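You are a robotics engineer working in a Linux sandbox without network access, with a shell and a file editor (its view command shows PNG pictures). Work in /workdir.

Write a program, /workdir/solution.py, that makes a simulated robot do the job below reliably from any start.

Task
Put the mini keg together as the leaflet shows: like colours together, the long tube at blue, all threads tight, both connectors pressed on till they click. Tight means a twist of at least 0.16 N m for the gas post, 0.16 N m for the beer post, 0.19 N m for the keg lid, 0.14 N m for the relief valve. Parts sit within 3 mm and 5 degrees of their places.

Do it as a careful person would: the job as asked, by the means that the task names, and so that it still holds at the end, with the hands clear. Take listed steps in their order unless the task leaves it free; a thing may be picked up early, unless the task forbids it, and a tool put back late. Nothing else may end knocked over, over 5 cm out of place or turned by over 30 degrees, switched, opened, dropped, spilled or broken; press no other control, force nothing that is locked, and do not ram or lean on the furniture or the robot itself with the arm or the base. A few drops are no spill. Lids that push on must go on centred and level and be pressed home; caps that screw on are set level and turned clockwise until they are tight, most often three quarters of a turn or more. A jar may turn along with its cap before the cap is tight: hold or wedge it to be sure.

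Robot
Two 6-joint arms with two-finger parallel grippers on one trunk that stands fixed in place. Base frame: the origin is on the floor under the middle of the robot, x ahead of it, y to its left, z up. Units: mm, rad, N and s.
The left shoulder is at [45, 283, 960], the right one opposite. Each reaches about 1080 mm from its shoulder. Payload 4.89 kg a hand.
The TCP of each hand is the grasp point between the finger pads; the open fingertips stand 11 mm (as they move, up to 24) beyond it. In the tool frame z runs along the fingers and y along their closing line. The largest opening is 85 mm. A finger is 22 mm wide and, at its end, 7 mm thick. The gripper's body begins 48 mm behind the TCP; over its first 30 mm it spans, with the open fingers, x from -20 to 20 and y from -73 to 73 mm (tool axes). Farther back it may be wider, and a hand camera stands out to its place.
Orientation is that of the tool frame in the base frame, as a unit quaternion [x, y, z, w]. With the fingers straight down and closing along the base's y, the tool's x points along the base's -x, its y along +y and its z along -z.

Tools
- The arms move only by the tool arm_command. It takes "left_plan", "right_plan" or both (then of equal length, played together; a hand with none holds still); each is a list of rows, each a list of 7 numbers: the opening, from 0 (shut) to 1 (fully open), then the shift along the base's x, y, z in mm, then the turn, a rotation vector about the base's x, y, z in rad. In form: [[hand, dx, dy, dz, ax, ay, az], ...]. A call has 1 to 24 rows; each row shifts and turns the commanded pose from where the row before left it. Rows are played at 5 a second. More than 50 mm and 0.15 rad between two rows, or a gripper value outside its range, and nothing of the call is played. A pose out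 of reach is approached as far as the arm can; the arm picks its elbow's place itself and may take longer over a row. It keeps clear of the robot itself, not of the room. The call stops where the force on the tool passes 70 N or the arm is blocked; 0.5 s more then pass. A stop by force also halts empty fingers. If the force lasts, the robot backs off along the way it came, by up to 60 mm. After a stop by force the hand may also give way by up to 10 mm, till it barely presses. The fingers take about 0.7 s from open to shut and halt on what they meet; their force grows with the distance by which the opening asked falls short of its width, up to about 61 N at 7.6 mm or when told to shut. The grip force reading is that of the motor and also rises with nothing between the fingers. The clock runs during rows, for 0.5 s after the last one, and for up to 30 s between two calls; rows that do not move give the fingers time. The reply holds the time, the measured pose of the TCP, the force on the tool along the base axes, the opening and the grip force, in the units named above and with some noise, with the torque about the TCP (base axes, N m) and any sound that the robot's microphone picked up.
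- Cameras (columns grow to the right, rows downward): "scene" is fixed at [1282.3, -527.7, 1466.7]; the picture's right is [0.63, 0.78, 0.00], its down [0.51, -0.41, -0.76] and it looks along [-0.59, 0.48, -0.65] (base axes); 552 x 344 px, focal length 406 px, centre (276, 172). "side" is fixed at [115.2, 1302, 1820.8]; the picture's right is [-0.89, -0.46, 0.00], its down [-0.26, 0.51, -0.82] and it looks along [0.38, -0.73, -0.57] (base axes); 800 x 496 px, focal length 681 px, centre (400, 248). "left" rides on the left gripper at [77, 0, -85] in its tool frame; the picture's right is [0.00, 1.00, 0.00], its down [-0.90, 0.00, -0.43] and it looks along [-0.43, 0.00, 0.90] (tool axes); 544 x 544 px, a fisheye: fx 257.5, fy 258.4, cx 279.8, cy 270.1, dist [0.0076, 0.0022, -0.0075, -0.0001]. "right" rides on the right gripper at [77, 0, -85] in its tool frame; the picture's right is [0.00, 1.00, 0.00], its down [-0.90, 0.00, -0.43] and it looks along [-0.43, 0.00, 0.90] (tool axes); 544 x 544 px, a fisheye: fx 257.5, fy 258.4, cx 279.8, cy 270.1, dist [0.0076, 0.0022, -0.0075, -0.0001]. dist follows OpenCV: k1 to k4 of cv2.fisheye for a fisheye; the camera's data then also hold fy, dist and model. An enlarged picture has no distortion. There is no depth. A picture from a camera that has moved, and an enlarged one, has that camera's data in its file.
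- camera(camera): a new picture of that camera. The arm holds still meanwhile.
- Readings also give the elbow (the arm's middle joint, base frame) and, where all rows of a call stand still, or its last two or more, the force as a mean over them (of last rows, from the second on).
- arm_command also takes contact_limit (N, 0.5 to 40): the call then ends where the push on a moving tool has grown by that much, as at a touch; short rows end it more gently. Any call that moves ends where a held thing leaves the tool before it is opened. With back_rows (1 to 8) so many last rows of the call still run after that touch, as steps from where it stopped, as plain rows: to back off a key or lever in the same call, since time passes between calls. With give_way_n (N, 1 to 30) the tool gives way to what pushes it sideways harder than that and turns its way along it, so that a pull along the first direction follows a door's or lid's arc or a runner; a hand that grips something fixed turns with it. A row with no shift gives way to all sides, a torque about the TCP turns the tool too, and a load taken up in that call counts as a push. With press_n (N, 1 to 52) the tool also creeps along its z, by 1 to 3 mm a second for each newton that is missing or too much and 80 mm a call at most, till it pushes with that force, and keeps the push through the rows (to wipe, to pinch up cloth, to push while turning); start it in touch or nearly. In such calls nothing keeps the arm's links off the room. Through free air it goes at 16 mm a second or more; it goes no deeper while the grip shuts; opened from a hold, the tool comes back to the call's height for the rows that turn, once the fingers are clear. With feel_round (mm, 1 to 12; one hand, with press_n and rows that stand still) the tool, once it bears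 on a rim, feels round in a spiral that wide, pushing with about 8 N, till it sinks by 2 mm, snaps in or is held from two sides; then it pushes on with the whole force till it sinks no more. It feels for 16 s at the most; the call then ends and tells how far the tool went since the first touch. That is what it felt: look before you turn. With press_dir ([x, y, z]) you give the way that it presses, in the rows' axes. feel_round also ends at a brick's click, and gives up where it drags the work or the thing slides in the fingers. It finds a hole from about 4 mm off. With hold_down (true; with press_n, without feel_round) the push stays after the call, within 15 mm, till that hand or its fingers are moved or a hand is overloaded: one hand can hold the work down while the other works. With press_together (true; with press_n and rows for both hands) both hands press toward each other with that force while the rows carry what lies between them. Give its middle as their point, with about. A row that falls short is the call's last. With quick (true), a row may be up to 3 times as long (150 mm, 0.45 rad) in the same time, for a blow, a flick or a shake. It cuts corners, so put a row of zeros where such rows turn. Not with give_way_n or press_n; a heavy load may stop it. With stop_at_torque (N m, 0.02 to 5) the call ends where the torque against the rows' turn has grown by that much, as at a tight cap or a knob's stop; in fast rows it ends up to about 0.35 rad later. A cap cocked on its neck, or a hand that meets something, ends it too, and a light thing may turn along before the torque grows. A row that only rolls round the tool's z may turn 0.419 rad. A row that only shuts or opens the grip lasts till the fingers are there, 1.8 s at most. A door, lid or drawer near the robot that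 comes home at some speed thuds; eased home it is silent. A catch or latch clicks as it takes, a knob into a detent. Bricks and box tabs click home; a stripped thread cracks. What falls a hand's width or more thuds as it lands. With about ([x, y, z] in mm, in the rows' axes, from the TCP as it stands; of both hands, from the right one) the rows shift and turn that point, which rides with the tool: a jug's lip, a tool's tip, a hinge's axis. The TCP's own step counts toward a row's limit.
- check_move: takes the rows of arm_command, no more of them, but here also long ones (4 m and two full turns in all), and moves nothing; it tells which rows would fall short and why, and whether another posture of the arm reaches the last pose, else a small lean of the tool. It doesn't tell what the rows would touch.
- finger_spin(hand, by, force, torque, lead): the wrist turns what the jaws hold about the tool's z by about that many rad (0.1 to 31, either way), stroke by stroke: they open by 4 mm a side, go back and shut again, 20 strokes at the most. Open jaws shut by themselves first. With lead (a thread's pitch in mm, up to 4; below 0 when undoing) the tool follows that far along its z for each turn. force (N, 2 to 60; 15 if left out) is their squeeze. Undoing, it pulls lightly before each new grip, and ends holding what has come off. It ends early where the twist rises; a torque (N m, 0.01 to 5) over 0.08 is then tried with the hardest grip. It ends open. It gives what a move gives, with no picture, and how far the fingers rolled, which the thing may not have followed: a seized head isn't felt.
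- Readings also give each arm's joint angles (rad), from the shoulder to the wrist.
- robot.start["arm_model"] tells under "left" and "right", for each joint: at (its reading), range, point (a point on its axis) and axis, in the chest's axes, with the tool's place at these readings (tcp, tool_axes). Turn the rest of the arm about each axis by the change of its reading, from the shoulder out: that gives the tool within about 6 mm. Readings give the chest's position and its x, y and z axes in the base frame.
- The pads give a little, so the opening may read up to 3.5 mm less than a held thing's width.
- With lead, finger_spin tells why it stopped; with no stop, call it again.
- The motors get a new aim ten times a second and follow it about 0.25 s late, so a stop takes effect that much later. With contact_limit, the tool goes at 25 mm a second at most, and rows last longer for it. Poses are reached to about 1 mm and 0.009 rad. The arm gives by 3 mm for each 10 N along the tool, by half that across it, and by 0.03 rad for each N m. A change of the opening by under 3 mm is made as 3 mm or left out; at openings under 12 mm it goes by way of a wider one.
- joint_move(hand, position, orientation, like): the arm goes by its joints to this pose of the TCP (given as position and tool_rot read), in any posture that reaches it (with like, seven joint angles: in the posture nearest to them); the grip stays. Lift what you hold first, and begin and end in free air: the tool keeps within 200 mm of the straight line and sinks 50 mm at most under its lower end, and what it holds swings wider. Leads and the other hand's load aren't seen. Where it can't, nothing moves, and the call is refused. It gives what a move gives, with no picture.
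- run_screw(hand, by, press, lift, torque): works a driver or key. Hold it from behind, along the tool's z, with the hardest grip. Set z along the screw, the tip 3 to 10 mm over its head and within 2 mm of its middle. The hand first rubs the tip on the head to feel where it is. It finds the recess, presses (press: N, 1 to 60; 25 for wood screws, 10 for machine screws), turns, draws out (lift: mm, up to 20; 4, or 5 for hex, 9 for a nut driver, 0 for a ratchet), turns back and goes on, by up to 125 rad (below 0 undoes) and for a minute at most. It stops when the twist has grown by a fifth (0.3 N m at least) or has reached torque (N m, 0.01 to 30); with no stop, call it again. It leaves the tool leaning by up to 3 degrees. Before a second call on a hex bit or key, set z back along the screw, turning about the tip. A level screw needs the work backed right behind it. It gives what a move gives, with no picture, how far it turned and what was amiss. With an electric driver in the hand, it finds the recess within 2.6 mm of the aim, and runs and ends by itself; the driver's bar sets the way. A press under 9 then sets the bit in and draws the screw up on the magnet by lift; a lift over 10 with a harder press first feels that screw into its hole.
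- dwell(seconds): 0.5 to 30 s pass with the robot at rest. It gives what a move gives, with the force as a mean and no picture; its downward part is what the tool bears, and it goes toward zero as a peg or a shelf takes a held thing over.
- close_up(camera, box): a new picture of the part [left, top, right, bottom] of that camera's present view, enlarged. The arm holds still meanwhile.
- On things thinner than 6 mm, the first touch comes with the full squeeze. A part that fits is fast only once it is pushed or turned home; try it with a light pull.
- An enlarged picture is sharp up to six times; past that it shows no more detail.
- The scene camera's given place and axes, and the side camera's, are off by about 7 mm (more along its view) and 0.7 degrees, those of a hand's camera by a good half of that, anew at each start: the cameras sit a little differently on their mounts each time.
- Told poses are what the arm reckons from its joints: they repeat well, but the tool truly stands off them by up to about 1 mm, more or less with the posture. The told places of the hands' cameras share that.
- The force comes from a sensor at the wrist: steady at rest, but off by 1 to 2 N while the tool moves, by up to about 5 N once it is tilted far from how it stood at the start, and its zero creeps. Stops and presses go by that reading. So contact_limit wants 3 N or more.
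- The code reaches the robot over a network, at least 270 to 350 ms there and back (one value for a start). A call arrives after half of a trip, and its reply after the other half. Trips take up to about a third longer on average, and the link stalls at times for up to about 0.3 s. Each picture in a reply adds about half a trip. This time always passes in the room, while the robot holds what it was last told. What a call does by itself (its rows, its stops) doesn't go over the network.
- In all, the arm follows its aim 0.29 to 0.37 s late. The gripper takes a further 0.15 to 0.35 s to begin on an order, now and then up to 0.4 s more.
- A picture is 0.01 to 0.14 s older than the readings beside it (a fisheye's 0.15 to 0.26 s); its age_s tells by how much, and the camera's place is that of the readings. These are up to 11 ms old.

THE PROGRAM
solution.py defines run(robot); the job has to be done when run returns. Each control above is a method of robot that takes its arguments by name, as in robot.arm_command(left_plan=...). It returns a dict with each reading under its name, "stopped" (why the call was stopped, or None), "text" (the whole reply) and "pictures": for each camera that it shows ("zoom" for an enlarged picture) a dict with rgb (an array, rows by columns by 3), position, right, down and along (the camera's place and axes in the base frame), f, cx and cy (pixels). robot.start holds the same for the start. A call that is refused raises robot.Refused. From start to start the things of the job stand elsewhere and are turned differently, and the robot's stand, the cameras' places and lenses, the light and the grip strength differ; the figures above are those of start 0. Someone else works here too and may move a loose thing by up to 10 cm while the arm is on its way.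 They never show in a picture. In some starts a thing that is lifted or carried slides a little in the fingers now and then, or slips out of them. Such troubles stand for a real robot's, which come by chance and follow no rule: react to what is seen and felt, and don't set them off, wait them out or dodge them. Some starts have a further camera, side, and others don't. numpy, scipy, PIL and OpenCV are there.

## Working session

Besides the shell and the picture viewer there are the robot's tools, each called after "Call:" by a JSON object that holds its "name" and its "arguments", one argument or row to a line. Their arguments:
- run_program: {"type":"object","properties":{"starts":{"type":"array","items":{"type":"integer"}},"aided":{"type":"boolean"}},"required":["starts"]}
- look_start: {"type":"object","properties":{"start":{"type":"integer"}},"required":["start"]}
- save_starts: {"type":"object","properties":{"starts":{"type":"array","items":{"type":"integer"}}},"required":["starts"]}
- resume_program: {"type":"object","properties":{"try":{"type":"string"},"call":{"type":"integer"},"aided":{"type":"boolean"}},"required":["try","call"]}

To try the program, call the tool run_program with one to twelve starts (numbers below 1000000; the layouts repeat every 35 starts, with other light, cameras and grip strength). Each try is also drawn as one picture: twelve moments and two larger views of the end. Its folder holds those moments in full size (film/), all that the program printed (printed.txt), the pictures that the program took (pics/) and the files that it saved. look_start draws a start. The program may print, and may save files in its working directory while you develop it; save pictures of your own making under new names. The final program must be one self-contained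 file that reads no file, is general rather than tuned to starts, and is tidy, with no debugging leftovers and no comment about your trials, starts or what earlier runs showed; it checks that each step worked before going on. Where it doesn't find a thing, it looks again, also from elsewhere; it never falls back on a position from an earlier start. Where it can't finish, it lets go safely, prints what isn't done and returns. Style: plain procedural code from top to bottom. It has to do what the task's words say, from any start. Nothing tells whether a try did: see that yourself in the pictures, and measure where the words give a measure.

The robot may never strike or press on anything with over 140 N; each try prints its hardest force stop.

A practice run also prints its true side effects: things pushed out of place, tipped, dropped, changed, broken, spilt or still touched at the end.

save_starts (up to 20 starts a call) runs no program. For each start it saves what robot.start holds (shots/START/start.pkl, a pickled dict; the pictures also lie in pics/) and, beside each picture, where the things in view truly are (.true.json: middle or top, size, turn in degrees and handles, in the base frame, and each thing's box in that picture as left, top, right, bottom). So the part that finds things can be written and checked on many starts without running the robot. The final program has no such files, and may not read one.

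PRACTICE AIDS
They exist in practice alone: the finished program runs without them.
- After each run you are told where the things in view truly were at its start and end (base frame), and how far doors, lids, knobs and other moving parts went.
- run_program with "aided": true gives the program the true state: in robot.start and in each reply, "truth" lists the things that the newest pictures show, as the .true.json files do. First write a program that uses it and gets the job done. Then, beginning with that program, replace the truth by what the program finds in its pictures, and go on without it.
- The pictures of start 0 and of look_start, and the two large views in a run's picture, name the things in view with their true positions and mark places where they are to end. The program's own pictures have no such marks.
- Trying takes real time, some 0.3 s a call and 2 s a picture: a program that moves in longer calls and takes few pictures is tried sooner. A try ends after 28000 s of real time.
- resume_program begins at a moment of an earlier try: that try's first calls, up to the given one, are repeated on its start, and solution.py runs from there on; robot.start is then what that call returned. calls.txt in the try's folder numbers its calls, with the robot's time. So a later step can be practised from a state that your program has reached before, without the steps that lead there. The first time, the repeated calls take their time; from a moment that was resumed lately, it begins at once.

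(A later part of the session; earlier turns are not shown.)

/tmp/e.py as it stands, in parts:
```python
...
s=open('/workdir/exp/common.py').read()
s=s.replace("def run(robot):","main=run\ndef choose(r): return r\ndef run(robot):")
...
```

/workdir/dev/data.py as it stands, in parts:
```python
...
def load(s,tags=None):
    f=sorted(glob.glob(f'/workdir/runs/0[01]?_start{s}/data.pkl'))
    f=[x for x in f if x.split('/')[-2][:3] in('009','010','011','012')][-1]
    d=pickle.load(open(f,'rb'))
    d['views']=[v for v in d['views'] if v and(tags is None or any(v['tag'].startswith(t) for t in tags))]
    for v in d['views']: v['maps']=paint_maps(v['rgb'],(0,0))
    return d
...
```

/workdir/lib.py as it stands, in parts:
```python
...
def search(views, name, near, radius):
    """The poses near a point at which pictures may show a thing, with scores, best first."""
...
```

```bash
cd /workdir && for s in 6 8; do echo "== $s"; cut -c1-200 runs/022_start$s/log.txt; done
```

```text
== 6
(812, -16)
  inspect keg [np.float64(0.31), np.float64(0.1), np.float64(0.01)] 0.33 [811.62 -16.02 879.81] 2.2
  inspect long tube [np.float64(0.17), np.float64(0.03), np.float64(0.01)] 0.27 [ 868.63 -321.25  859.32] -0.7
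  inspect beer connector [np.float64(0.22)] 0.3 [ 736.   -350.06  763.04] -1.0
  inspect beer post [np.float64(0.36)] 0.42 [ 829.13 -344.06  761.93] -0.9
  inspect valve [np.float64(0.49)] 0.54 [ 671.35 -270.29  761.92] -0.1
  inspect beer poppet [np.float64(0.26), np.float64(0.01), np.float64(0.0)] 0.36 [ 705.78 -176.84  754.04] -0.7
  inspect gas connector [np.float64(0.22), np.float64(0.09)] 0.27 [701.09 341.1  763.  ] -0.6
  inspect gas post [np.float64(0.33), np.float64(0.01)] 0.4 [760.92 332.17 761.82] -1.0
  inspect lid [np.float64(0.18)] 0.24 [840.04 305.72 763.67] -0.8
  inspect short tube [np.float64(0.27), np.float64(0.01), np.float64(0.01)] 0.4 [825.21 248.4  760.74] -0.8
  inspect gas poppet [np.float64(0.27), np.float64(0.03), np.float64(0.01)] 0.37 [637.97 377.59 754.37] -0.4
  slide keg [-20. -10.   0.] 0.9527946921069808 left
  keg 0.31 [ 0.54 -0.13 -0.13]
  inspect keg [np.float64(0.35), np.float64(0.09), np.float64(0.01)] 0.36 [795.85 -23.44 879.37] 1.6
  TRUE keg [ 0. -0. 77.] 0 0.0 [-140.   14.] keg [795.0, -24.0, 817.0] -1.0 call 93
gas post 93 196.8
  inspect gas post [np.float64(0.24), np.float64(0.01)] 0.34 [760.96 332.23 761.21] -1.7
  plan left 70 17 0.6 True
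  still there gas post 0.41 0.48 [ 0.71 -0.38 -0.53]
  gripped gas post 16.4 [-0.9, 0.4, 0.7] [-0.22 -0.01 -0.35]
  in hand gas post 0.5 0.5 [1.25 0.5  0.57] [-0.22  0.69 -0.6 ]
  setting 1.4 69.42421022021377
  in hand gas post 0.46 0.46 [-0.11 -0.01  0.17] [-0.08 -0.21 -0.21]
  keg 0.4 [-0.16 -0.79 -0.02]
  lowered gas post True 3.5 [-0.44 -1.01  8.12] 0.2
  on seat gas post 0.25 [-1.41 -0.38  0.8 ] 0.28 [ 0.03 -0.01  6.65] 0.2 -50.0
  TRUE gas post [-46. -36. 168.] 0 131.0 [ 7. 50.] keg [795.0, -25.0, 817.0] 0.0 call 123
  keg 0.31 [ 0.24 -0.1   0.01]
  TRUE gas post [-46. -36. 164.] 0 154.0 [ 2. 45.] keg [794.0, -25.0, 817.0] 0.0 call 130
  twist gas post 0.26 4
  on seat gas post 0.29 [-0.57 -0.65  0.56] 0.36 [0.24 0.19 2.11] 0.3 -49.9
  TRUE gas post [-46. -36. 164.] 0 142.0 [ 2. 45.] keg [794.0, -25.0, 817.0] 0.0 call 146
DONE gas post
gas connector 146 374.3
  inspect gas connector [np.float64(0.22)] 0.26 [701.34 341.09 762.97] -0.8
  plan left 62 31 0.6 True
  still there gas connector 0.28 0.63 [-0.48  0.31 -1.34]
  gripped gas connector 29.5 [-1.5, 1.9, 2.3] [-0.3   0.01  0.43]
  in hand gas connector 0.26 0.26 [ 1.14 -0.23  1.01] [-0.01  1.6   0.97]
  setting 1.3 60.562074017307516
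  in hand gas connector 0.26 0.26 [ 0.43 -0.04  0.3 ] [-0.33  0.46  0.11]
  keg 0.33 [ 0.96  0.47 -0.1 ]
  lowered gas connector True 33.5 [-0.2   0.39 38.53] 0.2
  on seat gas connector 0.37 [-0.46  0.1   0.49] 0.24 [ 0.78  0.48 36.64] 1.4 -134.8
  TRUE gas connector [-38. -43. 198.] 2 -135.0 [36. 80.] keg [794.0, -25.0, 817.0] 0.0 call 177
  keg 0.25 [-0.37 -0.27  0.02]
  pressed 15 False
  pressed 30 False
  pressed 42 False
  pressed 52 False
  on seat gas connector 0.32 [-0.17  0.24  0.7 ] 0.21 [-0.14  0.35 24.13] 0.3 -0.3
  TRUE gas connector [-46. -27. 185.] 0 0.0 [24. 66.] keg [794.0, -25.0, 817.0] 0.0 call 197
  keg 0.26 [-0.1  -0.24  0.01]
  pressed 15 False
  pressed 30 False
  pressed 42 False
  pressed 52 False
  on seat gas connector 0.32 [0.21 0.08 0.72] 0.21 [-0.22  0.18 23.94] 0.3 -1.0
  TRUE gas connector [-46. -27. 185.] 0 0.0 [24. 66.] keg [794.0, -25.0, 817.0] 0.0 call 215
  keg 0.26 [ 0.01  0.11 -0.01]
  pressed 15 False
  pressed 30 False
  pressed 42 False
  pressed 52 False
  on seat gas connector 0.33 [ 0.15 -0.01  0.22] 0.21 [-0.06  0.28 24.02] 0.1 0.1
  TRUE gas connector [-46. -26. 185.] 0 1.0 [24. 66.] keg [794.0, -26.0, 817.0] 0.0 call 233
  keg 0.26 [-0.34 -0.09 -0.03]
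  pressed 15 False
  pressed 30 False
  pressed 42 False
  pressed 52 False
  on seat gas connector 0.33 [ 0.48 -0.11  0.23] 0.2 [-0.16  0.16 24.01] 0.3 -0.3
  TRUE gas connector [-46. -26. 185.] 0 1.0 [24. 66.] keg [794.0, -26.0, 817.0] 0.0 call 252
  keg 0.26 [-0.25  0.15 -0.  ]
  pressed 15 False
  pressed 30 False
  pressed 42 False
  pressed 52 False
  on seat gas connector 0.32 [-0.06  0.01  0.58] 0.21 [-0.13  0.37 23.96] 0.3 -0.3
  TRUE gas connector [-46. -26. 185.] 0 1.0 [24. 66.] keg [794.0, -26.0, 817.0] 0.0 call 270
Stopped: the gas connector could not be brought home. Not done: gas connector.
== 8
(803, 40)
  inspect keg [np.float64(0.32), np.float64(0.1), np.float64(0.06)] 0.35 [804.14  40.21 880.25] 2.5
  inspect long tube [np.float64(0.22), np.float64(0.01), np.float64(0.01)] 0.31 [ 908.78 -375.07  859.98] -0.0
  inspect beer connector [np.float64(0.28)] 0.33 [ 721.7  -258.22  763.17] -0.7
  inspect beer post [np.float64(0.36)] 0.45 [ 953.89 -251.98  755.42] -0.7
  inspect valve [np.float64(0.5)] 0.56 [ 731.94 -344.8   762.23] 0.2
  inspect beer poppet [np.float64(0.14), np.float64(0.04), np.float64(0.04)] 0.17 [ 607.61 -262.13  746.28] 1.1
  inspect beer poppet [np.float64(0.1), np.float64(0.05), np.float64(0.05)] 0.15 [ 549.15 -234.15  754.89] 0.1
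  inspect beer poppet [np.float64(0.1), np.float64(0.09), np.float64(0.06)] 0.14 [ 561.93 -403.68  754.82] 0.1
  inspect beer poppet [np.float64(0.13), np.float64(0.05), np.float64(0.04)] 0.25 [ 619.76 -388.5   754.86] 0.1
  inspect beer poppet [np.float64(0.18), np.float64(0.01)] 0.31 [ 788.68 -242.97  751.97] -1.4
  inspect gas connector [np.float64(0.3)] 0.29 [684.61 364.44 760.01] 0.0
  inspect gas post [np.float64(0.36)] 0.44 [917.51 297.27 761.7 ] -1.1
  inspect lid [np.float64(0.22)] 0.27 [829.86 265.83 764.95] 0.9
  inspect short tube [np.float64(0.27), np.float64(0.02), np.float64(0.01)] 0.37 [893.4  246.93 770.8 ] 0.3
  inspect gas poppet [np.float64(0.28)] 0.39 [734.23 324.4  752.99] -0.7
  slide keg [-20.   5.   0.] 0.7263997275323706 left
  keg 0.31 [-0.12 -0.62  0.08]
  inspect keg [np.float64(0.34), np.float64(0.11), np.float64(0.02)] 0.37 [799.92  39.71 880.2 ] 2.6
  TRUE keg [-0.  0. 77.] 0 0.0 [-140.   14.] keg [799.0, 39.0, 817.0] 56.0 call 110
  slide keg [-15.  10.   0.] 0.7263519628131592 left
  keg 0.31 [ 0.12 -0.36  0.1 ]
  inspect keg [np.float64(0.33), np.float64(0.1), np.float64(0.06)] 0.36 [787.07  47.24 880.53] 2.7
  TRUE keg [ 0.  0. 77.] 0 0.0 [-140.   14.] keg [786.0, 47.0, 817.0] 53.0 call 124
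beer post 124 256.6
  inspect beer post [np.float64(0.35)] 0.36 [ 953.43 -251.79  755.18] -0.9
  plan right 80 17 0.6 True
  still there beer post 0.45 0.76 [ 0.53 -0.09 -0.51]
  gripped beer post 16.9 [-0.1, -0.9, 0.4] [-0.07 -0.03  0.05]
  in hand beer post 0.49 0.49 [0.41 0.23 0.72] [0.03 0.71 0.17]
  setting 2.2 79.30614402760929
  SET FAILED
  SET FAILED
  DROPPED
beer post 138 291.3
  inspect beer post [np.float64(0.35), np.float64(0.02)] 0.42 [ 905.43 -176.33  752.19] -1.7
  plan right 62 17 0.6 True
  still there beer post 0.41 0.65 [-0.12 -0.97 -1.06]
  gripped beer post 16.9 [0.0, -1.0, 0.5] [ 0.19 -0.68  0.03]
  in hand beer post 0.4 0.4 [1.27 0.07 0.82] [-0.05  0.01 -0.09]
  setting 1.2 61.93649123152002
  in hand beer post 0.36 0.36 [ 0.11 -0.09  0.23] [0.14 0.21 0.27]
  keg 0.26 [-0.88 -0.25 -0.01]
  lowered beer post True 3.5 [0.34 0.42 6.55] 0.4
  on seat beer post 0.32 [ 0.19 -0.18 -0.46] 0.43 [0.07 0.11 6.22] 0.2 -79.7
  TRUE beer post [ 45.86 -35.9  168.  ] 0 -103.0 [ 6. 49.] keg [787.0, 47.0, 817.0] 54.0 call 171
  keg 0.34 [ 1.03  0.24 -0.27]
  TRUE beer post [ 45.86 -35.9  164.  ] 0 -82.0 [ 2. 45.] keg [787.0, 47.0, 817.0] 54.0 call 179
  twist beer post 0.26 6
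  on seat beer post 0.34 [0.24 0.97 0.16] 0.39 [-0.08  0.06  2.22] 0.3 -79.7
  TRUE beer post [ 45.86 -35.9  164.  ] 0 -94.0 [ 2. 45.] keg [787.0, 47.0, 817.0] 54.0 call 197
DONE beer post
beer connector 197 475.5
  inspect beer connector [np.float64(0.31)] 0.35 [ 722.1  -258.16  762.72] -1.1
  plan right 45 31 0.6 True
  still there beer connector 0.28 0.8 [ 0.49 -0.47 -1.13]
  gripped beer connector 28.8 [0.8, -0.1, 3.1] [ 0.16 -0.47 -0.27]
  in hand beer connector 0.4 0.4 [0.82 0.22 1.59] [-0.07  1.44 -0.03]
  setting 1.1 43.744069693524686
  in hand beer connector 0.36 0.36 [-0.17 -0.16 -0.06] [ 0.6  -2.62 -0.22]
  keg 0.3 [-0.86 -0.69 -0.09]
  lowered beer connector True 33.5 [ 0.07  0.35 36.82] 0.1
  on seat beer connector 0.37 [ 0.29 -0.47 -0.06] 0.34 [-0.01 -0.03 36.23] 0.1 -119.6
  TRUE beer connector [ 54.39 -40.83 198.  ] 1 -120.0 [37. 79.] keg [787.0, 47.0, 817.0] 54.0 call 226
  keg 0.26 [0.02 0.27 0.02]
  pressed 15 False
  pressed 30 False
  pressed 42 False
  pressed 52 False
  on seat beer connector 0.39 [ 0.73  0.71 -0.03] 0.31 [-0.15  0.32 23.69] 0.3 -1.0
  TRUE beer connector [ 46.01 -25.9  185.  ] 0 0.0 [24. 66.] keg [787.0, 47.0, 817.0] 54.0 call 246
  keg 0.33 [ 0.21 -0.54 -0.01]
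  pressed 15 False
  pressed 30 False
  pressed 42 False
  pressed 52 False
  on seat beer connector 0.39 [-0.08  0.18  0.42] 0.29 [-0.12  0.29 23.62] 0.4 -0.3
  TRUE beer connector [ 46.01 -25.9  185.  ] 0 0.0 [24. 66.] keg [787.0, 47.0, 817.0] 54.0 call 266
  keg 0.32 [-0.17  0.02 -0.01]
  pressed 15 False
  pressed 30 False
  pressed 42 False
  pressed 52 False
  on seat beer connector 0.36 [-0.08 -0.13  0.68] 0.3 [-0.25  0.3  23.67] 0.2 -0.3
  TRUE beer connector [ 46.01 -25.9  185.  ] 0 0.0 [24. 66.] keg [787.0, 47.0, 817.0] 54.0 call 284
  keg 0.32 [ 0.39  0.14 -0.06]
  pressed 15 False
  pressed 30 False
  pressed 42 False
  pressed 52 False
  on seat beer connector 0.4 [-0.04  0.29  0.56] 0.28 [-0.1   0.35 23.67] 0.4 -0.2
  TRUE beer connector [ 45.79 -27.3  185.  ] 0 0.0 [24. 66.] keg [787.0, 48.0, 817.0] 54.0 call 303
  keg 0.32 [ 0.14 -0.48 -0.04]
  pressed 15 False
  pressed 30 False
  pressed 42 False
  pressed 52 False
  on seat beer connector 0.41 [-0.4   0.44  0.22] 0.28 [-0.03  0.4  23.64] 0.5 -0.1
  TRUE beer connector [ 45.79 -27.3  185.  ] 0 0.0 [24. 66.] keg [787.0, 48.0, 817.0] 54.0 call 322
Stopped: the beer connector could not be brought home. Not done: beer connector.
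```

```bash
cd /workdir; sed -n 178,192p runs/022_start6/calls.log | cut -c1-330; echo; sed -n 198,210p runs/022_start6/calls.log | cut -c1-330; grep -il click runs/022_*/calls.log; grep -ih -o '.\{60\}click.\{0,40\}' runs/022_*/calls.log
```

```text
178 456.0 arm_c l x20 o41.0 [-298.1 455.5 84.1] [0.45 0.59 2.65] -> p[440.3 440.4 1109.0] f[-0.2 -0.6 0.0] t[0.09 -0.03 0.01] w40.9 j-0.42
179 460.0 arm_c r x15 o39.0 [ 308.7 377.3 -117.3] [ 0. 0. -0.78] -> p[749.4 -61.4 991.3] f[0.05 0.03 -0.8] t[0.03 -0.04 0.01] w39.6 j1.09
180 close {camera: right box: [209 210 341 342]}
181 close {camera: right box: [251 158 439 346]}
182 462.7 arm_c r x2 o39.0 [-0.9 -0.1 -4.2] [0. 0. 0.] -> p[748.1 -61.1 987.6] f[0.0 0.0 -0.1] t[-0.01 0.0 -0.01] w39.6 j1.09
183 464.1 arm_c r x2 o39.0 [ 0.4 -0.4 -0.5] [0. 0. 0.] -> p[748.5 -62.0 986.7] f[-0.2 -0.1 -0.4] t[-0.02 -0.03 0.01] w39.6 j1.09
184 466.8 arm_c {contact_limit: 6} r x8 o39.0 [ 0. 0. -31.3] [0. 0. 0.] -> p[748.6 -62.2 955.7] f[0.3 -0.1 -0.4] t[0.0 0.06 0.01] w39.6 j1.09
185 469.0 arm_c r x3 o13.0 [0. 0. 0.] [0. 0. 0.] -> p[748.6 -62.2 955.9] f[-0.13 -0.01 -0.06] t[0.02 -0.03 0.01] w25.9 j1.09
186 473.6 arm_c r x18 o13.0 [ 0. -0. 0.] [-0.01 -0.01 2.35] -> p[748.3 -61.0 956.2] f[-0.7 3.4 0.9] t[0.1 0.01 -0.04] w25.9 j-1.26
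187 477.0 arm_c {press_n: 15} r x12 o13.0 [0. 0. 0.] [0. 0. 0.] -> p[748.0 -60.9 949.8] f[-3.42 2.29 11.42] t[0.09 0.09 -0.02] w25.9 j-1.26
188 480.4 arm_c {press_n: 30} r x12 o13.0 [0. 0. 0.] [0. 0. 0.] -> p[747.6 -60.8 942.9] f[-6.1 1.39 25.9] t[0.03 0.18 0.0] w25.9 j-1.26 heard: snap
189 483.8 arm_c {press_n: 42} r x12 o13.0 [0. 0. 0.] [0. 0. 0.] -> p[748.0 -61.1 941.9] f[-10.6 0.21 40.05] t[0.06 0.39 -0.01] w25.9 j-1.26
190 487.2 arm_c {press_n: 52} r x12 o13.0 [0. 0. 0.] [0. 0. 0.] -> p[748.1 -61.2 941.7] f[-12.23 -0.62 50.78] t[0.02 0.57 -0.01] w25.9 j-1.26
191 490.1 arm_c r x3 o35.9 [0. 0. 0.] [0. 0. 0.] -> p[748.0 -61.2 941.8] f[0.05 -0.23 -0.28] t[0.04 -0.02 0.02] w35.6 j-1.27
192 492.3 arm_c r x6 o35.9 [ 0. 0. 55.] [0. 0. 0.] -> p[749.1 -62.7 969.1] f[-0.6 -0.2 -0.5] t[0.0 -0.09 -0.02] w35.6 j-1.26

198 504.4 arm_c r x12 o39.0 [ 35.8 -62.2 -31.4] [ 0.73 -0.03 -1.05] -> p[748.8 -61.2 979.0] f[-0.31 0.09 -0.48] t[0.0 0.01 0.0] w38.9 j-1.26
199 close {camera: right box: [210 211 341 343]}
200 close {camera: right box: [128 197 316 385]}
201 507.2 arm_c r x2 o39.0 [-0.8 -0.3 -4.4] [0. 0. 0.] -> p[747.8 -61.5 974.8] f[-0.2 0.1 -1.0] t[-0.03 -0.01 0.02] w38.9 j-1.26
202 509.9 arm_c {contact_limit: 6} r x8 o39.0 [ 0. 0. -31.3] [0. 0. 0.] -> p[747.8 -61.0 943.3] f[-0.3 0.0 -0.1] t[-0.02 -0.03 -0.02] w38.9 j-1.26
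203 512.1 arm_c r x3 o13.0 [0. 0. 0.] [0. 0. 0.] -> p[748.0 -61.0 943.3] f[0.12 0.03 0.02] t[-0.02 -0.06 -0.03] w25.9 j-1.26
204 513.5 arm_c r x2 o13.0 [0. 0. 0.] [-0. -0. 0.] -> p[747.9 -61.0 943.4] f[0.3 0.6 0.3] t[-0.01 0.14 -0.03] w25.9 j-1.26
205 516.9 arm_c {press_n: 15} r x12 o13.0 [0. 0. 0.] [0. 0. 0.] -> p[747.7 -61.0 943.3] f[-1.74 -0.74 14.22] t[-0.01 0.18 -0.03] w25.9 j-1.26
206 520.3 arm_c {press_n: 30} r x12 o13.0 [0. 0. 0.] [0. 0. 0.] -> p[747.7 -61.0 943.2] f[-4.59 -2.02 28.24] t[-0.06 0.19 -0.04] w25.9 j-1.25
207 523.7 arm_c {press_n: 42} r x12 o13.0 [0. 0. 0.] [0. 0. 0.] -> p[747.6 -60.9 941.7] f[-7.13 -3.24 40.18] t[-0.1 0.31 -0.01] w25.9 j-1.25
208 527.1 arm_c {press_n: 52} r x12 o13.0 [0. 0. 0.] [0. 0. 0.] -> p[747.7 -60.9 941.6] f[-8.28 -3.98 50.74] t[-0.1 0.54 -0.01] w25.9 j-1.26
209 530.0 arm_c r x3 o35.9 [0. 0. 0.] [0. 0. 0.] -> p[747.7 -61.0 941.6] f[-0.12 0.05 -0.36] t[0.03 -0.04 0.0] w35.6 j-1.25
210 532.2 arm_c r x6 o35.9 [ 0. 0. 55.] [0. 0. 0.] -> p[748.2 -61.4 968.3] f[0.2 -0.4 -0.7] t[0.05 0.05 -0.03] w35.6 j-1.26
```

```bash
cd /workdir && sed -n 78,130p runs/022_start11/calls.log | grep -v close | cut -c1-300
```

```text
78 162.5 arm_c l x8 o85.0 [53.3 45.1 39.5] [-0.49 0.61 0.02] -> p[927.6 264.2 856.3] f[-0.85 -0.61 0.25] t[0.05 -0.08 0.02] w84.7 j-2.42
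80 166.1 arm_c r x3 o60.0 [0. 0. 0.] [0. 0. 0.] -> p[441.0 -440.2 1110.1] f[0.95 -0.32 0.03] t[0.07 0.13 0.01] w60.0 j-0.41
81 170.6 arm_c l x18 o85.0 [-487.7 176. 253.7] [-0. -0. 2.44] -> p[439.6 441.3 1109.9] f[0.3 -0.6 0.3] t[0.1 0.03 0.0] w84.7 j-0.41
82 174.3 arm_c r x14 o60.0 [ 396.1 380.6 -148.7] [-0. -0. 0.25] -> p[837.0 -59.5 960.8] f[0.85 -0.17 0.0] t[0.03 0.06 0.01] w60.0 j0.03
85 178.8 arm_c {contact_limit: 6} r x12 o60.0 [ 0. 0. -55.] [0. 0. 0.] -> p[836.7 -60.2 906.2] f[0.7 -0.2 0.2] t[0.01 0.1 0.02] w60.0 j0.03
86 180.9 arm_c r x3 o41.0 [0. 0. 0.] [0. 0. 0.] -> p[836.6 -59.9 906.4] f[0.55 0.47 0.37] t[0.22 0.14 -0.12] w49.6 j0.03
87 185.8 arm_c {contact_limit: 25} r x22 o41.0 [-85. -5. 0.] [0. 0. 0.] -> p[768.0 -64.6 917.0] f[3.1 0.5 0.7] t[0.04 0.26 -0.03] w48.1 j0.05 stops so far: 1 the hardest at 70 N | stopped in row 21 (right hand): the force on the tool passed its limit at 70 N (the readings are from after the stop); t
88 187.5 arm_c r x3 o58.1 [0. 0. 0.] [0. 0. 0.] -> p[766.7 -64.5 916.3] f[1.45 -0.18 0.14] t[0.08 0.14 0.01] w58.9 j0.05 stops so far: 1 the hardest at 70 N
89 189.6 arm_c r x6 o58.1 [ 0. 0. 55.] [0. 0. 0.] -> p[767.0 -64.3 971.9] f[1.1 -0.7 -0.6] t[0.08 0.13 0.0] w58.9 j0.05 stops so far: 1 the hardest at 70 N
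90 191.1 arm_c r x3 o58.1 [30.1 30.3 16.2] [-0.01 0.03 0.1 ] -> p[797.7 -34.1 987.7] f[0.59 -0.4 0.29] t[0.07 0.06 0.01] w58.9 j-0.02 stops so far: 1 the hardest at 70 N
92 196.6 arm_c r x20 o58.1 [ 5.6 -64.2 -17.5] [ 0.08 0.74 -2.29] -> p[802.8 -98.7 970.4] f[0.71 -0.51 -0.21] t[0.11 0.04 -0.01] w58.9 j2.09 stops so far: 1 the hardest at 70 N
94 199.6 arm_c r x5 o58.1 [44.2 15.1 -0.1] [ 0. -0. -0.35] -> p[846.6 -83.7 970.3] f[0.99 -0.77 -0.04] t[0.16 0.04 0.02] w58.9 j2.48 stops so far: 1 the hardest at 70 N
96 202.8 arm_c r x9 o58.1 [-58.2 49.4 0.7] [-0.52 -0.66 0.12] -> p[788.9 -34.2 971.2] f[1.08 -0.31 0.37] t[0.01 0.1 0.04] w58.9 j2.48 stops so far: 1 the hardest at 70 N
98 camer {camera: scene}
99 206.7 arm_c r x3 o60.0 [0. 0. 0.] [0. 0. 0.] -> p[788.9 -34.3 971.3] f[1.08 -0.16 0.0] t[0.0 0.12 0.05] w58.9 j2.48 stops so far: 1 the hardest at 70 N
100 211.8 arm_c r x21 o60.0 [ 48.6 -13.6 -10. ] [-0.63 0.52 2.45] -> p[838.0 -47.6 961.5] f[0.44 -0.61 -0.26] t[0.06 0.11 0.02] w58.9 j-0.12 stops so far: 1 the hardest at 70 N
103 216.2 arm_c {contact_limit: 6} r x12 o60.0 [ 0. 0. -55.] [0. 0. 0.] -> p[838.0 -47.4 906.0] f[0.6 -0.8 -0.2] t[0.1 0.08 0.04] w58.9 j-0.11 stops so far: 1 the hardest at 70 N
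104 218.3 arm_c r x3 o41.0 [0. 0. 0.] [0. 0. 0.] -> p[838.0 -47.6 906.1] f[0.8 -1.1 0.16] t[0.46 0.43 0.19] w49.6 j-0.11 stops so far: 1 the hardest at 70 N
105 223.6 arm_c {contact_limit: 25} r x22 o41.0 [-80. -30. 0.] [0. 0. 0.] -> p[761.5 -76.3 916.8] f[4.8 3.0 17.0] t[0.94 -0.07 -0.08] w48.1 j-0.13 stops so far: 1 the hardest at 70 N
106 226.6 arm_c r x3 o58.1 [0. 0. 0.] [0. 0. 0.] -> p[762.4 -76.1 917.1] f[1.64 -0.3 -0.33] t[0.06 0.16 0.02] w58.9 j-0.13 stops so far: 1 the hardest at 70 N
107 228.7 arm_c r x6 o58.1 [ 0. 0. 55.] [0. 0. 0.] -> p[758.4 -78.0 961.2] f[0.7 -0.4 -0.9] t[0.04 0.07 0.02] w58.9 j-0.13 stops so far: 1 the hardest at 70 N
108 230.5 arm_c r x4 o58.1 [26.9 33.4 26.8] [-0. 0. -0.06] -> p[785.6 -44.7 988.4] f[0.49 -0.69 -0.14] t[0.13 0.04 0.0] w58.9 j-0.04 stops so far: 1 the hardest at 70 N
110 235.9 arm_c r x20 o58.1 [ 6. -64.2 -18.3] [ 0.08 0.74 -2.29] -> p[792.0 -109.4 970.5] f[0.69 -0.59 -0.33] t[0.07 0.06 0.03] w58.9 j2.08 stops so far: 1 the hardest at 70 N
112 238.9 arm_c r x5 o58.1 [50. 36.4 0.1] [ 0. -0. -0.35] -> p[841.1 -73.3 970.6] f[1.34 -0.91 -0.51] t[0.23 0.07 0.04] w58.9 j2.49 stops so far: 1 the hardest at 70 N
114 242.1 arm_c r x9 o58.1 [-57.7 49.5 0.7] [-0.52 -0.66 0.12] -> p[783.9 -23.7 971.3] f[1.06 -0.34 0.01] t[0.0 0.07 0.02] w58.9 j2.50 stops so far: 1 the hardest at 70 N
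116 camer {camera: scene}
117 246.0 arm_c r x3 o60.0 [0. 0. 0.] [0. 0. 0.] -> p[784.0 -23.8 971.1] f[0.82 -0.16 -0.09] t[0.03 0.05 0.03] w58.9 j2.50 stops so far: 1 the hardest at 70 N
118 251.3 arm_c r x22 o60.0 [ 51.7 -14.6 -9.7] [-0.66 0.53 2.56] -> p[835.6 -37.5 961.3] f[0.46 -0.54 -0.31] t[0.08 0.1 0.0] w58.9 j-0.22 stops so far: 1 the hardest at 70 N
121 255.7 arm_c {contact_limit: 6} r x12 o60.0 [ 0. 0. -55.] [0. 0. 0.] -> p[835.6 -37.6 905.3] f[0.7 -0.6 -0.2] t[0.08 0.07 0.01] w58.9 j-0.22 stops so far: 1 the hardest at 70 N
122 257.8 arm_c r x3 o41.0 [0. 0. 0.] [0. 0. 0.] -> p[836.4 -38.2 905.4] f[-0.07 -2.46 0.18] t[0.31 0.38 0.26] w49.6 j-0.22 stops so far: 1 the hardest at 70 N
123 262.6 arm_c {contact_limit: 25} r x19 o41.0 [-65. 35. 0.] [0. 0. 0.] -> p[773.1 -4.5 905.7] f[6.2 -4.2 0.0] t[0.09 0.1 -0.16] w49.6 j-0.15 stops so far: 1 the hardest at 70 N
124 265.1 arm_c r x3 o59.6 [0. 0. 0.] [0. 0. 0.] -> p[773.4 -4.8 905.4] f[1.08 -1.19 -0.26] t[0.17 0.13 0.0] w59.2 j-0.15 stops so far: 1 the hardest at 70 N
125 267.2 arm_c r x6 o59.6 [ 0. 0. 55.] [0. 0. 0.] -> p[771.0 -3.2 961.1] f[0.4 -0.6 -0.7] t[0.06 0.03 0.01] w59.2 j-0.16 stops so far: 1 the hardest at 70 N
126 270.2 arm_c r x10 o59.6 [ 30.9 -30.7 9.8] [ 0.45 0.31 -0.9 ] -> p[802.2 -34.2 971.0] f[0.84 -0.46 -0.5] t[0.17 0.07 0.06] w59.2 j0.59 stops so far: 1 the hardest at 70 N
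128 274.3 arm_c r x13 o59.6 [-24.6 41.4 17. ] [-0.57 0.24 -1.27] -> p[778.0 8.3 986.9] f[0.67 -0.91 -0.36] t[0.1 0.07 0.0] w59.2 j2.12 stops so far: 1 the hardest at 70 N
130 camer {camera: scene}
```

```bash
cd /workdir && grep -h -B5 -A3 feel_round runs/022_*/calls.log | sed 's/stops so far.*70 N//' | cut -c1-420
```

```text
148 close {camera: left box: [201 226 346 371]}
149 close {camera: left box: [159 208 408 457]}
150 317.6 arm_c l x2 o48.8 [ 0.9 0.7 -4.4] [0. 0. 0.] -> p[776.8 3.0 921.4] f[-0.9 0.7 -1.8] t[-0.13 -0.09 0.07] w58.3 j1.38 
151 318.9 arm_c l x2 o48.8 [ 0.8 -0.3 0.4] [0. 0. 0.] -> p[777.9 2.4 922.5] f[-0.8 0.9 -1.9] t[-0.16 -0.08 0.06] w58.3 j1.38 
152 320.9 arm_c {contact_limit: 4} l x12 o48.8 [ 0. 0. -13.7] [0. 0. 0.] -> p[778.5 2.9 919.3] f[-0.8 0.3 -0.5] t[-0.05 -0.09 0.05] w58.3 j1.38  | stopped in row 6 (left hand): the force on the tool changed by as much as was asked; the commanded pose now lies on the rows line as far along as the tool got
153 324.2 arm_c {press_n: 5 press_dir: [0 0 -1] feel_round: 2.5} l x2 o48.8 [0. 0. 0.] [0. 0. 0.] -> p[777.4 2.6 912.3] f[-1.42 0.03 1.21] t[-0.12 -0.06 0.06] w58.3 j1.38 the left tool went since the first touch: [-0.7 -0.4 -6.6] |  | stopped in row 2 (left hand): it sank and bears again or is held from two sides; the commanded po
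154 326.1 arm_c l x3 o67.8 [0. 0. 0.] [0. 0. 0.] -> p[777.3 2.6 912.3] f[-0.87 0.47 -0.5] t[-0.09 -0.11 0.07] w68.4 j1.38 
155 328.1 arm_c l x5 o67.8 [ 5.5 10. 43.5] [-0. 0. 0.] -> p[782.8 13.2 956.2] f[-0.5 0.2 -1.9] t[-0.11 -0.02 0.04] w68.4 j1.37 
156 330.7 arm_c l x8 o67.8 [-51.5 -6.5 29.8] [ 0.22 -0.64 -0.06] -> p[731.5 6.2 985.8] f[-1.08 -0.51 -0.11] t[0.08 -0.19 -0.02] w68.4 j1.38 
--
211 close {camera: right box: [209 222 351 364]}
212 close {camera: right box: [197 179 427 408]}
213 499.4 arm_c r x2 o16.2 [-0.7 -0.7 -3.9] [0. 0. 0.] -> p[776.2 -4.3 946.5] f[0.9 -0.4 -0.5] t[0.06 0.11 0.01] w24.9 j-0.03 
214 500.7 arm_c r x2 o16.2 [-0.4 0.7 0.5] [0. 0. 0.] -> p[775.7 -3.0 947.3] f[0.9 -0.8 -1.1] t[0.11 0.1 0.01] w24.9 j-0.03 
215 503.1 arm_c {contact_limit: 4} r x11 o16.2 [ 0. 0. -12.3] [0. 0. 0.] -> p[776.0 -3.3 943.1] f[1.3 -1.0 -1.1] t[0.07 0.08 0.01] w24.9 j-0.03  | stopped in row 8 (right hand): the force on the tool changed by as much as was asked; the commanded pose now lies on the rows line as far along as the tool got
216 517.1 arm_c {press_n: 5 press_dir: [0 0 -1] feel_round: 2.5} r x2 o16.2 [0. 0. 0.] [0. 0. 0.] -> p[777.7 -9.1 938.7] f[0.97 -1.65 3.66] t[0.03 0.13 0.02] w24.9 j-0.05 the right tool went since the first touch: [1.9 -5.4 -0.1] |  | stopped in row 2 (right hand): it sank and bears again or is held from two sides; the commanded p
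217 519.0 arm_c r x3 o35.2 [0. 0. 0.] [0. 0. 0.] -> p[777.7 -9.1 938.7] f[0.96 -0.73 -0.79] t[0.13 0.12 0.0] w34.8 j-0.05 
218 520.9 arm_c r x5 o35.2 [-0.2 0.3 45. ] [ 0. -0. -0.] -> p[777.8 -8.4 983.4] f[0.9 -0.6 -1.0] t[0.09 0.11 0.01] w34.8 j-0.04 
219 523.0 arm_c r x6 o35.2 [ 0.6 -42.6 21.2] [ 0.5 -0.08 -0. ] -> p[778.4 -50.3 1005.1] f[1.2 -0.14 -0.74] t[0.16 0.14 0.12] w34.8 j-0.20 
--
159 close {camera: right box: [222 305 332 415]}
160 close {camera: right box: [231 323 426 519]}
161 335.3 arm_c r x2 o8.0 [-0.7 0.8 -4.2] [0. 0. 0.] -> p[827.0 71.2 970.9] f[0.7 -1.6 2.8] t[0.3 0.45 0.16] w16.9 j-2.40
162 341.0 arm_c {contact_limit: 4} r x24 o8.0 [ 0. 0. -28.] [0. 0. 0.] -> p[827.0 71.3 942.1] f[1.0 -0.5 3.5] t[0.27 0.55 0.01] w16.9 j-2.40
163 342.8 arm_c {contact_limit: 4} r x11 o8.0 [ 0. 0. -12.8] [0. 0. 0.] -> p[827.1 71.3 940.5] f[1.5 -1.0 5.5] t[0.32 0.66 0.03] w16.9 j-2.40 stopped in row 5 (right hand): the force on the tool changed by as much as was asked; the commanded pose now lies on the rows line as far along as the tool got
164 347.3 arm_c {press_n: 5 press_dir: [0 0 -1] feel_round: 2.5} r x2 o8.0 [0. 0. 0.] [0. 0. 0.] -> p[827.0 71.0 933.1] f[1.66 -1.06 7.51] t[0.22 0.47 0.02] w16.9 j-2.40 the right tool went since the first touch: [0.3 -0.3 -7.4] | stopped in row 2 (right hand): it sank and bears again or is held from two sides; the commanded pose is now the measured one
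165 349.2 arm_c r x3 o27.0 [0. 0. 0.] [0. 0. 0.] -> p[827.0 71.0 933.1] f[1.06 -1.12 3.56] t[0.29 0.5 0.09] w27.4 j-2.40
166 351.2 arm_c r x5 o27.0 [-35.5 18. 21. ] [-0. 0. 0.] -> p[792.1 89.2 953.5] f[1.4 -1.5 3.3] t[0.3 0.5 0.08] w27.4 j-2.34
167 353.2 arm_c r x5 o27.0 [-41.4 -8.5 5.5] [0.38 0.1 0.13] -> p[750.8 80.3 959.6] f[0.39 -1.42 1.87] t[0.11 0.34 0.07] w27.4 j-2.22
```

```bash
cd /workdir && sed -n 228,256p runs/022_start0/calls.log | cut -c1-330; sed -n 130,140p runs/022_start8/calls.log | cut -c1-330
```

```text
228 close {camera: left box: [205 228 349 372]}
229 close {camera: left box: [149 191 367 409]}
230 561.6 arm_c l x2 o39.2 [ 1. -0.7 -4.2] [0. 0. 0.] -> p[761.6 54.2 961.1] f[0.4 0.4 0.6] t[-0.07 0.07 0.01] w39.6 j-0.00
231 563.0 arm_c l x2 o39.2 [-0.8 0.7 -0.4] [0. 0. 0.] -> p[760.6 54.8 960.2] f[0.4 -0.2 0.2] t[0.03 0.05 0.01] w39.6 j-0.00
232 565.0 arm_c {contact_limit: 6} l x5 o39.2 [ 0. 0. -18.8] [0. 0. 0.] -> p[760.7 54.9 941.5] f[0.4 -0.8 0.8] t[0.08 0.04 0.03] w39.6 j-0.00
233 631.9 finge {hand: left by: 25 lead: 1.25} -> p[760.8 55.3 939.1] f[0.83 -0.63 0.76] t[0.06 0.14 0.01] w36.0 j-2.63 fingers rolled: 18.326 | strokes: 7
234 camer {camera: scene}
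235 638.3 arm_c l x24 o39.2 [0. 0. 0.] [0. 0.03 3.35] -> p[761.3 55.1 938.7] f[0.6 0.2 -0.1] t[-0.04 0.08 0.03] w38.8 j0.72
236 640.1 arm_c l x4 o39.2 [0. 0. 0.] [0. 0. 0.28] -> p[761.3 55.3 938.6] f[0.87 -0.52 0.07] t[0.05 0.13 0.03] w38.8 j1.00
237 642.3 arm_c l x3 o13.2 [0. 0. 0.] [0. 0. 0.] -> p[761.0 55.7 938.7] f[-0.19 0.7 0.59] t[0.1 0.13 0.03] w24.8 j1.00
238 644.9 arm_c {press_n: 10 hold_down: True} l x8 o13.2 [0. 0. 0.] [0. 0. 0.] -> p[761.0 55.8 938.7] f[-1.16 0.99 8.95] t[0.1 0.2 0.03] w24.8 j1.00
239 646.4 arm_c l x2 o13.2 [0. 0. 0.] [ 0. 0. -0.02] -> p[761.0 55.8 938.7] f[-1.9 1.2 11.4] t[0.1 0.22 0.05] w24.8 j0.98
240 647.7 arm_c l x2 o13.2 [0. 0. 0.] [ 0. 0. -0.02] -> p[761.0 55.7 938.7] f[-1.8 1.1 11.2] t[0.01 0.1 0.03] w24.8 j0.96
241 649.1 arm_c l x2 o13.2 [0. 0. 0.] [ 0. 0. -0.02] -> p[761.0 55.7 938.6] f[-1.9 1.6 11.2] t[0.03 0.18 0.05] w24.8 j0.95
242 651.9 arm_c {stop_at_torque: 0.21000000000000002} l x9 o13.2 [0. 0. 0.] [ 0. 0. -0.14] -> p[761.1 55.6 938.6] f[-1.4 0.8 9.2] t[0.11 0.17 0.11] w24.8 j0.81
243 654.7 arm_c {stop_at_torque: 0.21000000000000002} l x9 o13.2 [0. 0. 0.] [ 0. 0. -0.14] -> p[761.2 55.5 938.6] f[-1.6 1.2 9.6] t[0.06 0.16 0.19] w24.8 j0.68
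244 656.1 arm_c l x2 o13.2 [0. 0. 0.] [ 0. 0. -0.02] -> p[761.2 55.4 938.6] f[-1.6 0.9 8.7] t[0.0 0.07 0.19] w24.8 j0.65
245 657.6 arm_c l x2 o13.2 [0. 0. 0.] [ 0. 0. -0.02] -> p[761.2 55.4 938.6] f[-1.4 0.8 9.5] t[0.09 0.17 0.2] w24.8 j0.64
246 659.0 arm_c l x2 o13.2 [0. 0. 0.] [ 0. 0. -0.02] -> p[761.2 55.4 938.6] f[-0.9 1.0 9.6] t[0.03 0.21 0.23] w24.8 j0.62
247 660.4 arm_c l x2 o13.2 [0. 0. 0.] [ 0. 0. -0.02] -> p[761.2 55.4 938.6] f[-1.3 0.9 8.7] t[0.03 0.18 0.23] w24.8 j0.60
248 661.8 arm_c l x2 o13.2 [0. 0. 0.] [ 0. 0. -0.02] -> p[761.2 55.4 938.6] f[-1.8 0.6 9.5] t[0.07 0.1 0.24] w24.8 j0.58
249 663.2 arm_c l x2 o13.2 [0. 0. 0.] [ 0. 0. -0.02] -> p[761.2 55.2 938.5] f[-1.5 0.7 9.0] t[0.07 0.15 0.24] w24.8 j0.56
250 664.6 arm_c l x2 o13.2 [0. 0. 0.] [ 0. 0. -0.02] -> p[761.3 55.3 938.5] f[-1.3 0.5 8.6] t[0.13 0.14 0.25] w24.8 j0.56
251 666.0 arm_c l x2 o13.2 [0. 0. 0.] [ 0. 0. -0.02] -> p[761.2 55.2 938.5] f[-1.3 0.3 9.2] t[0.14 0.17 0.23] w24.8 j0.54
252 667.4 arm_c l x2 o13.2 [0. 0. 0.] [ 0. 0. -0.02] -> p[761.3 55.2 938.5] f[-2.5 1.2 8.7] t[-0.02 0.01 0.27] w24.8 j0.52
253 669.8 arm_c l x3 o34.8 [0. 0. 0.] [0. 0. 0.] -> p[761.3 55.3 938.5] f[0.02 -0.44 0.36] t[0.05 0.02 0.03] w34.8 j0.52
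254 672.0 arm_c l x6 o34.8 [ 0. 0. 55.] [0. 0. 0.] -> p[761.1 55.3 988.8] f[0.6 0.0 0.3] t[-0.01 0.08 0.0] w34.8 j0.51
255 674.3 arm_c l x6 o34.8 [-13.8 -49.4 22.1] [ 0.47 -0.21 -0.15] -> p[747.5 6.5 1010.7] f[1.22 0.9 -0.51] t[-0.05 0.11 0.07] w34.8 j0.57
256 close {camera: left box: [207 166 349 307]}
130 275.4 arm_c r x3 o27.0 [0. 0. 0.] [0. 0. 0.] -> p[934.8 -245.2 862.3] f[-0.41 0.31 0.76] t[-0.03 -0.11 0.0] w26.6 j-2.74
131 277.7 arm_c r x7 o27.0 [ 16.3 -31.3 -40.6] [ 0.25 -0.12 -0.53] -> p[951.5 -276.6 821.7] f[0.03 -0.42 0.28] t[0.08 -0.01 0.01] w26.6 j-2.29
132 close {camera: right box: [219 241 338 361]}
133 280.9 arm_c {contact_limit: 8} r x9 o27.0 [ 6.4 8.1 -39.1] [ 0. -0. 0.] -> p[957.8 -268.3 783.1] f[-0.7 -0.2 0.8] t[0.01 -0.1 0.0] w26.3 j-2.28
134 282.2 arm_c r x2 o27.0 [ 0.9 0.8 -4.8] [0. 0. 0.] -> p[958.6 -267.5 778.1] f[-0.6 -0.9 -0.4] t[0.15 -0.11 0.02] w26.6 j-2.28
135 284.4 arm_c r x3 o8.0 [0. 0. 0.] [0. 0. 0.] -> p[958.6 -267.6 778.3] f[-0.44 -0.79 0.08] t[0.17 -0.06 0.01] w16.9 j-2.27
136 286.9 arm_c r x8 o8.0 [ 0. 0. 50.] [0. 0. 0.] -> p[959.0 -267.9 827.8] f[-0.33 -0.53 -1.23] t[0.1 -0.08 0.0] w16.9 j-2.27
137 close {camera: right box: [207 272 350 415]}
138 291.3 arm_c r x24 o8.0 [-62. 181.8 111.6] [ 1.6 0.74 -2.08] -> p[926.5 -173.7 905.4] f[0.3 -2.4 -0.2] t[0.28 0.01 0.17] w7.2 j-0.72 heard: thud | stopped in row 14 (right hand): the held thing left the tool; the commanded pose is now the measured one
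139 295.4 arm_c r x16 o8.0 [-72. 93.9 67. ] [-1.11 0. 1.42] -> p[855.4 -80.5 972.3] f[0.3 -0.43 0.92] t[0.02 0.11 -0.01] w7.2 j-2.15
140 close {camera: right box: [152 53 403 303]}
```

```bash
cd /workdir && cat > tw.sh <<'EOF'
#!/bin/bash
# tw.sh RUN : twist curves (roll joint : torque z) of each tightening
python3 - "$@" <<'PY'
import re,sys
for r in sys.argv[1:]:
    on=False;out=''
    for l in open('/workdir/runs/%s/calls.log'%r):
        if 'finge' in l[:22]: print(r,'spin',re.sub(r'.*lead: ([\d.]+).*j-?[\d.]+',r'\1',l.strip())[:150])
        if 'hold_down' in l: on=True; out+=' P'
        m=re.search(r'f\[\S+ \S+ (\S+)\] t\[\S+ \S+ (\S+)\] w(\S+) j(\S+)',l)
        if on and m:
            if abs(float(m[1]))<2.5 and 'x3' in l: on=False; print('   ',out,'| end',m[2]); out=''
            else: out+=' %s:%s'%(m[4],m[2])+('S' if 'stopped in' in l else '')+('!'+l.split('heard')[1][:10] if 'heard' in l else '')
PY
EOF
chmod +x tw.sh; ./tw.sh 022_start0 022_start6 022_start8 022_start11; python3 -c "
import pickle;s=pickle.load(open('shots/3/start.pkl','rb'));print(list(s));print(s['text'][:1500])"
```

```text
022_start0 spin 2.0 fingers rolled: 18.326 | strokes: 7
     P 0.99:0.03 0.98:0.06 0.96:0.06 0.95:0.06 0.81:0.15 0.67:0.26 0.66:0.28 0.64:0.2 0.62:0.3 0.60:0.31 0.59:0.31 0.57:0.34 | end 0.01
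022_start0 spin 1.25 fingers rolled: 18.326 | strokes: 7
     P 1.00:0.03 0.98:0.05 0.96:0.03 0.95:0.05 0.81:0.11 0.68:0.19 0.65:0.19 0.64:0.2 0.62:0.23 0.60:0.23 0.58:0.24 0.56:0.24 0.56:0.25 0.54:0.23 0.52:0.27 | end 0.03
022_start6 spin 1.5 fingers rolled: 18.5 | strokes: 7
     P -0.99:0.04 -0.98:0.08 -0.97:0.09 -0.95:0.09 -0.82:0.21 -0.80:0.23 | end 0.01
022_start8 spin 1.5 fingers rolled: 18.5 | strokes: 7
     P 0.99:-0.1 0.98:0.12 0.96:0.12 0.95:0.14 0.81:0.21 0.79:0.24 0.78:0.25 0.76:0.27 | end 0.01
022_start11 spin 2.0 stops so far: 1 the hardest at 70 N | fingers rolled: 18.5 | strokes: 7
     P 1.00:0.01 1.00:0.17 0.98:0.18 0.96:0.21 0.94:0.2 0.92:0.23 0.91:0.23 0.89:0.24 0.87:0.26 0.86:0.26 0.84:0.29 0.82:0.29 0.81:0.32 | end 0.01
022_start11 spin 1.25 stops so far: 1 the hardest at 70 N | fingers rolled: 18.326 | strokes: 7
     P -1.00:0.01 -0.99:0.05 -0.97:0.05 -0.95:0.05 -0.81:0.1 -0.68:0.19 -0.65:0.21 -0.64:0.21 -0.62:0.22 -0.60:0.22 -0.59:0.24 -0.57:0.22 -0.55:0.25 | end 0.0
['stopped', 'text', 'time_s', 'left_position', 'left_tool_rot', 'left_wrist_force', 'left_wrist_torque', 'left_gripper_width', 'left_gripper_force', 'left_joint angles', 'left_elbow', 'right_position', 'right_tool_rot', 'right_wrist_force', 'right_wrist_torque', 'right_gripper_width', 'right_gripper_force', 'right_joint angles', 'right_elbow', 'chest position', 'chest axes', 'pictures', 'arm_model']
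time_s: 0.0
left_position: [533.3, 171.3, 1070.9]
left_tool_rot: [0.0, 1.0, -0.001, 0.0]
left_wrist_force: [0.0, 0.0, 0.0]
left_wrist_torque: [0.0, 0.0, 0.0]
left_gripper_width: 85.2
left_gripper_force: 0.0
left_joint angles: [0.23, 0.075, 0.0, 1.679, 1.754, 1.569, 0.23]
left_elbow: [89.1, 405.8, 1384.1]
right_position: [528.9, -186.1, 1082.0]
right_tool_rot: [0.0, 1.0, 0.0, 0.0]
right_wrist_force: [0.0, 0.0, 0.0]
right_wrist_torque: [0.0, 0.0, 0.0]
right_gripper_width: 85.2
right_gripper_force: 0.1
right_joint angles: [0.204, 0.045, 0.0, 1.681, 1.726, 1.571, 0.204]
right_elbow: [76.9, -408.9, 1384.9]
chest position: [0.0, 0.1, 960.0]
chest axes: [[1.0, 0.0, 0.0], [0.0, 1.0, 0.0], [0.0, 0.0, 1.0]]
```

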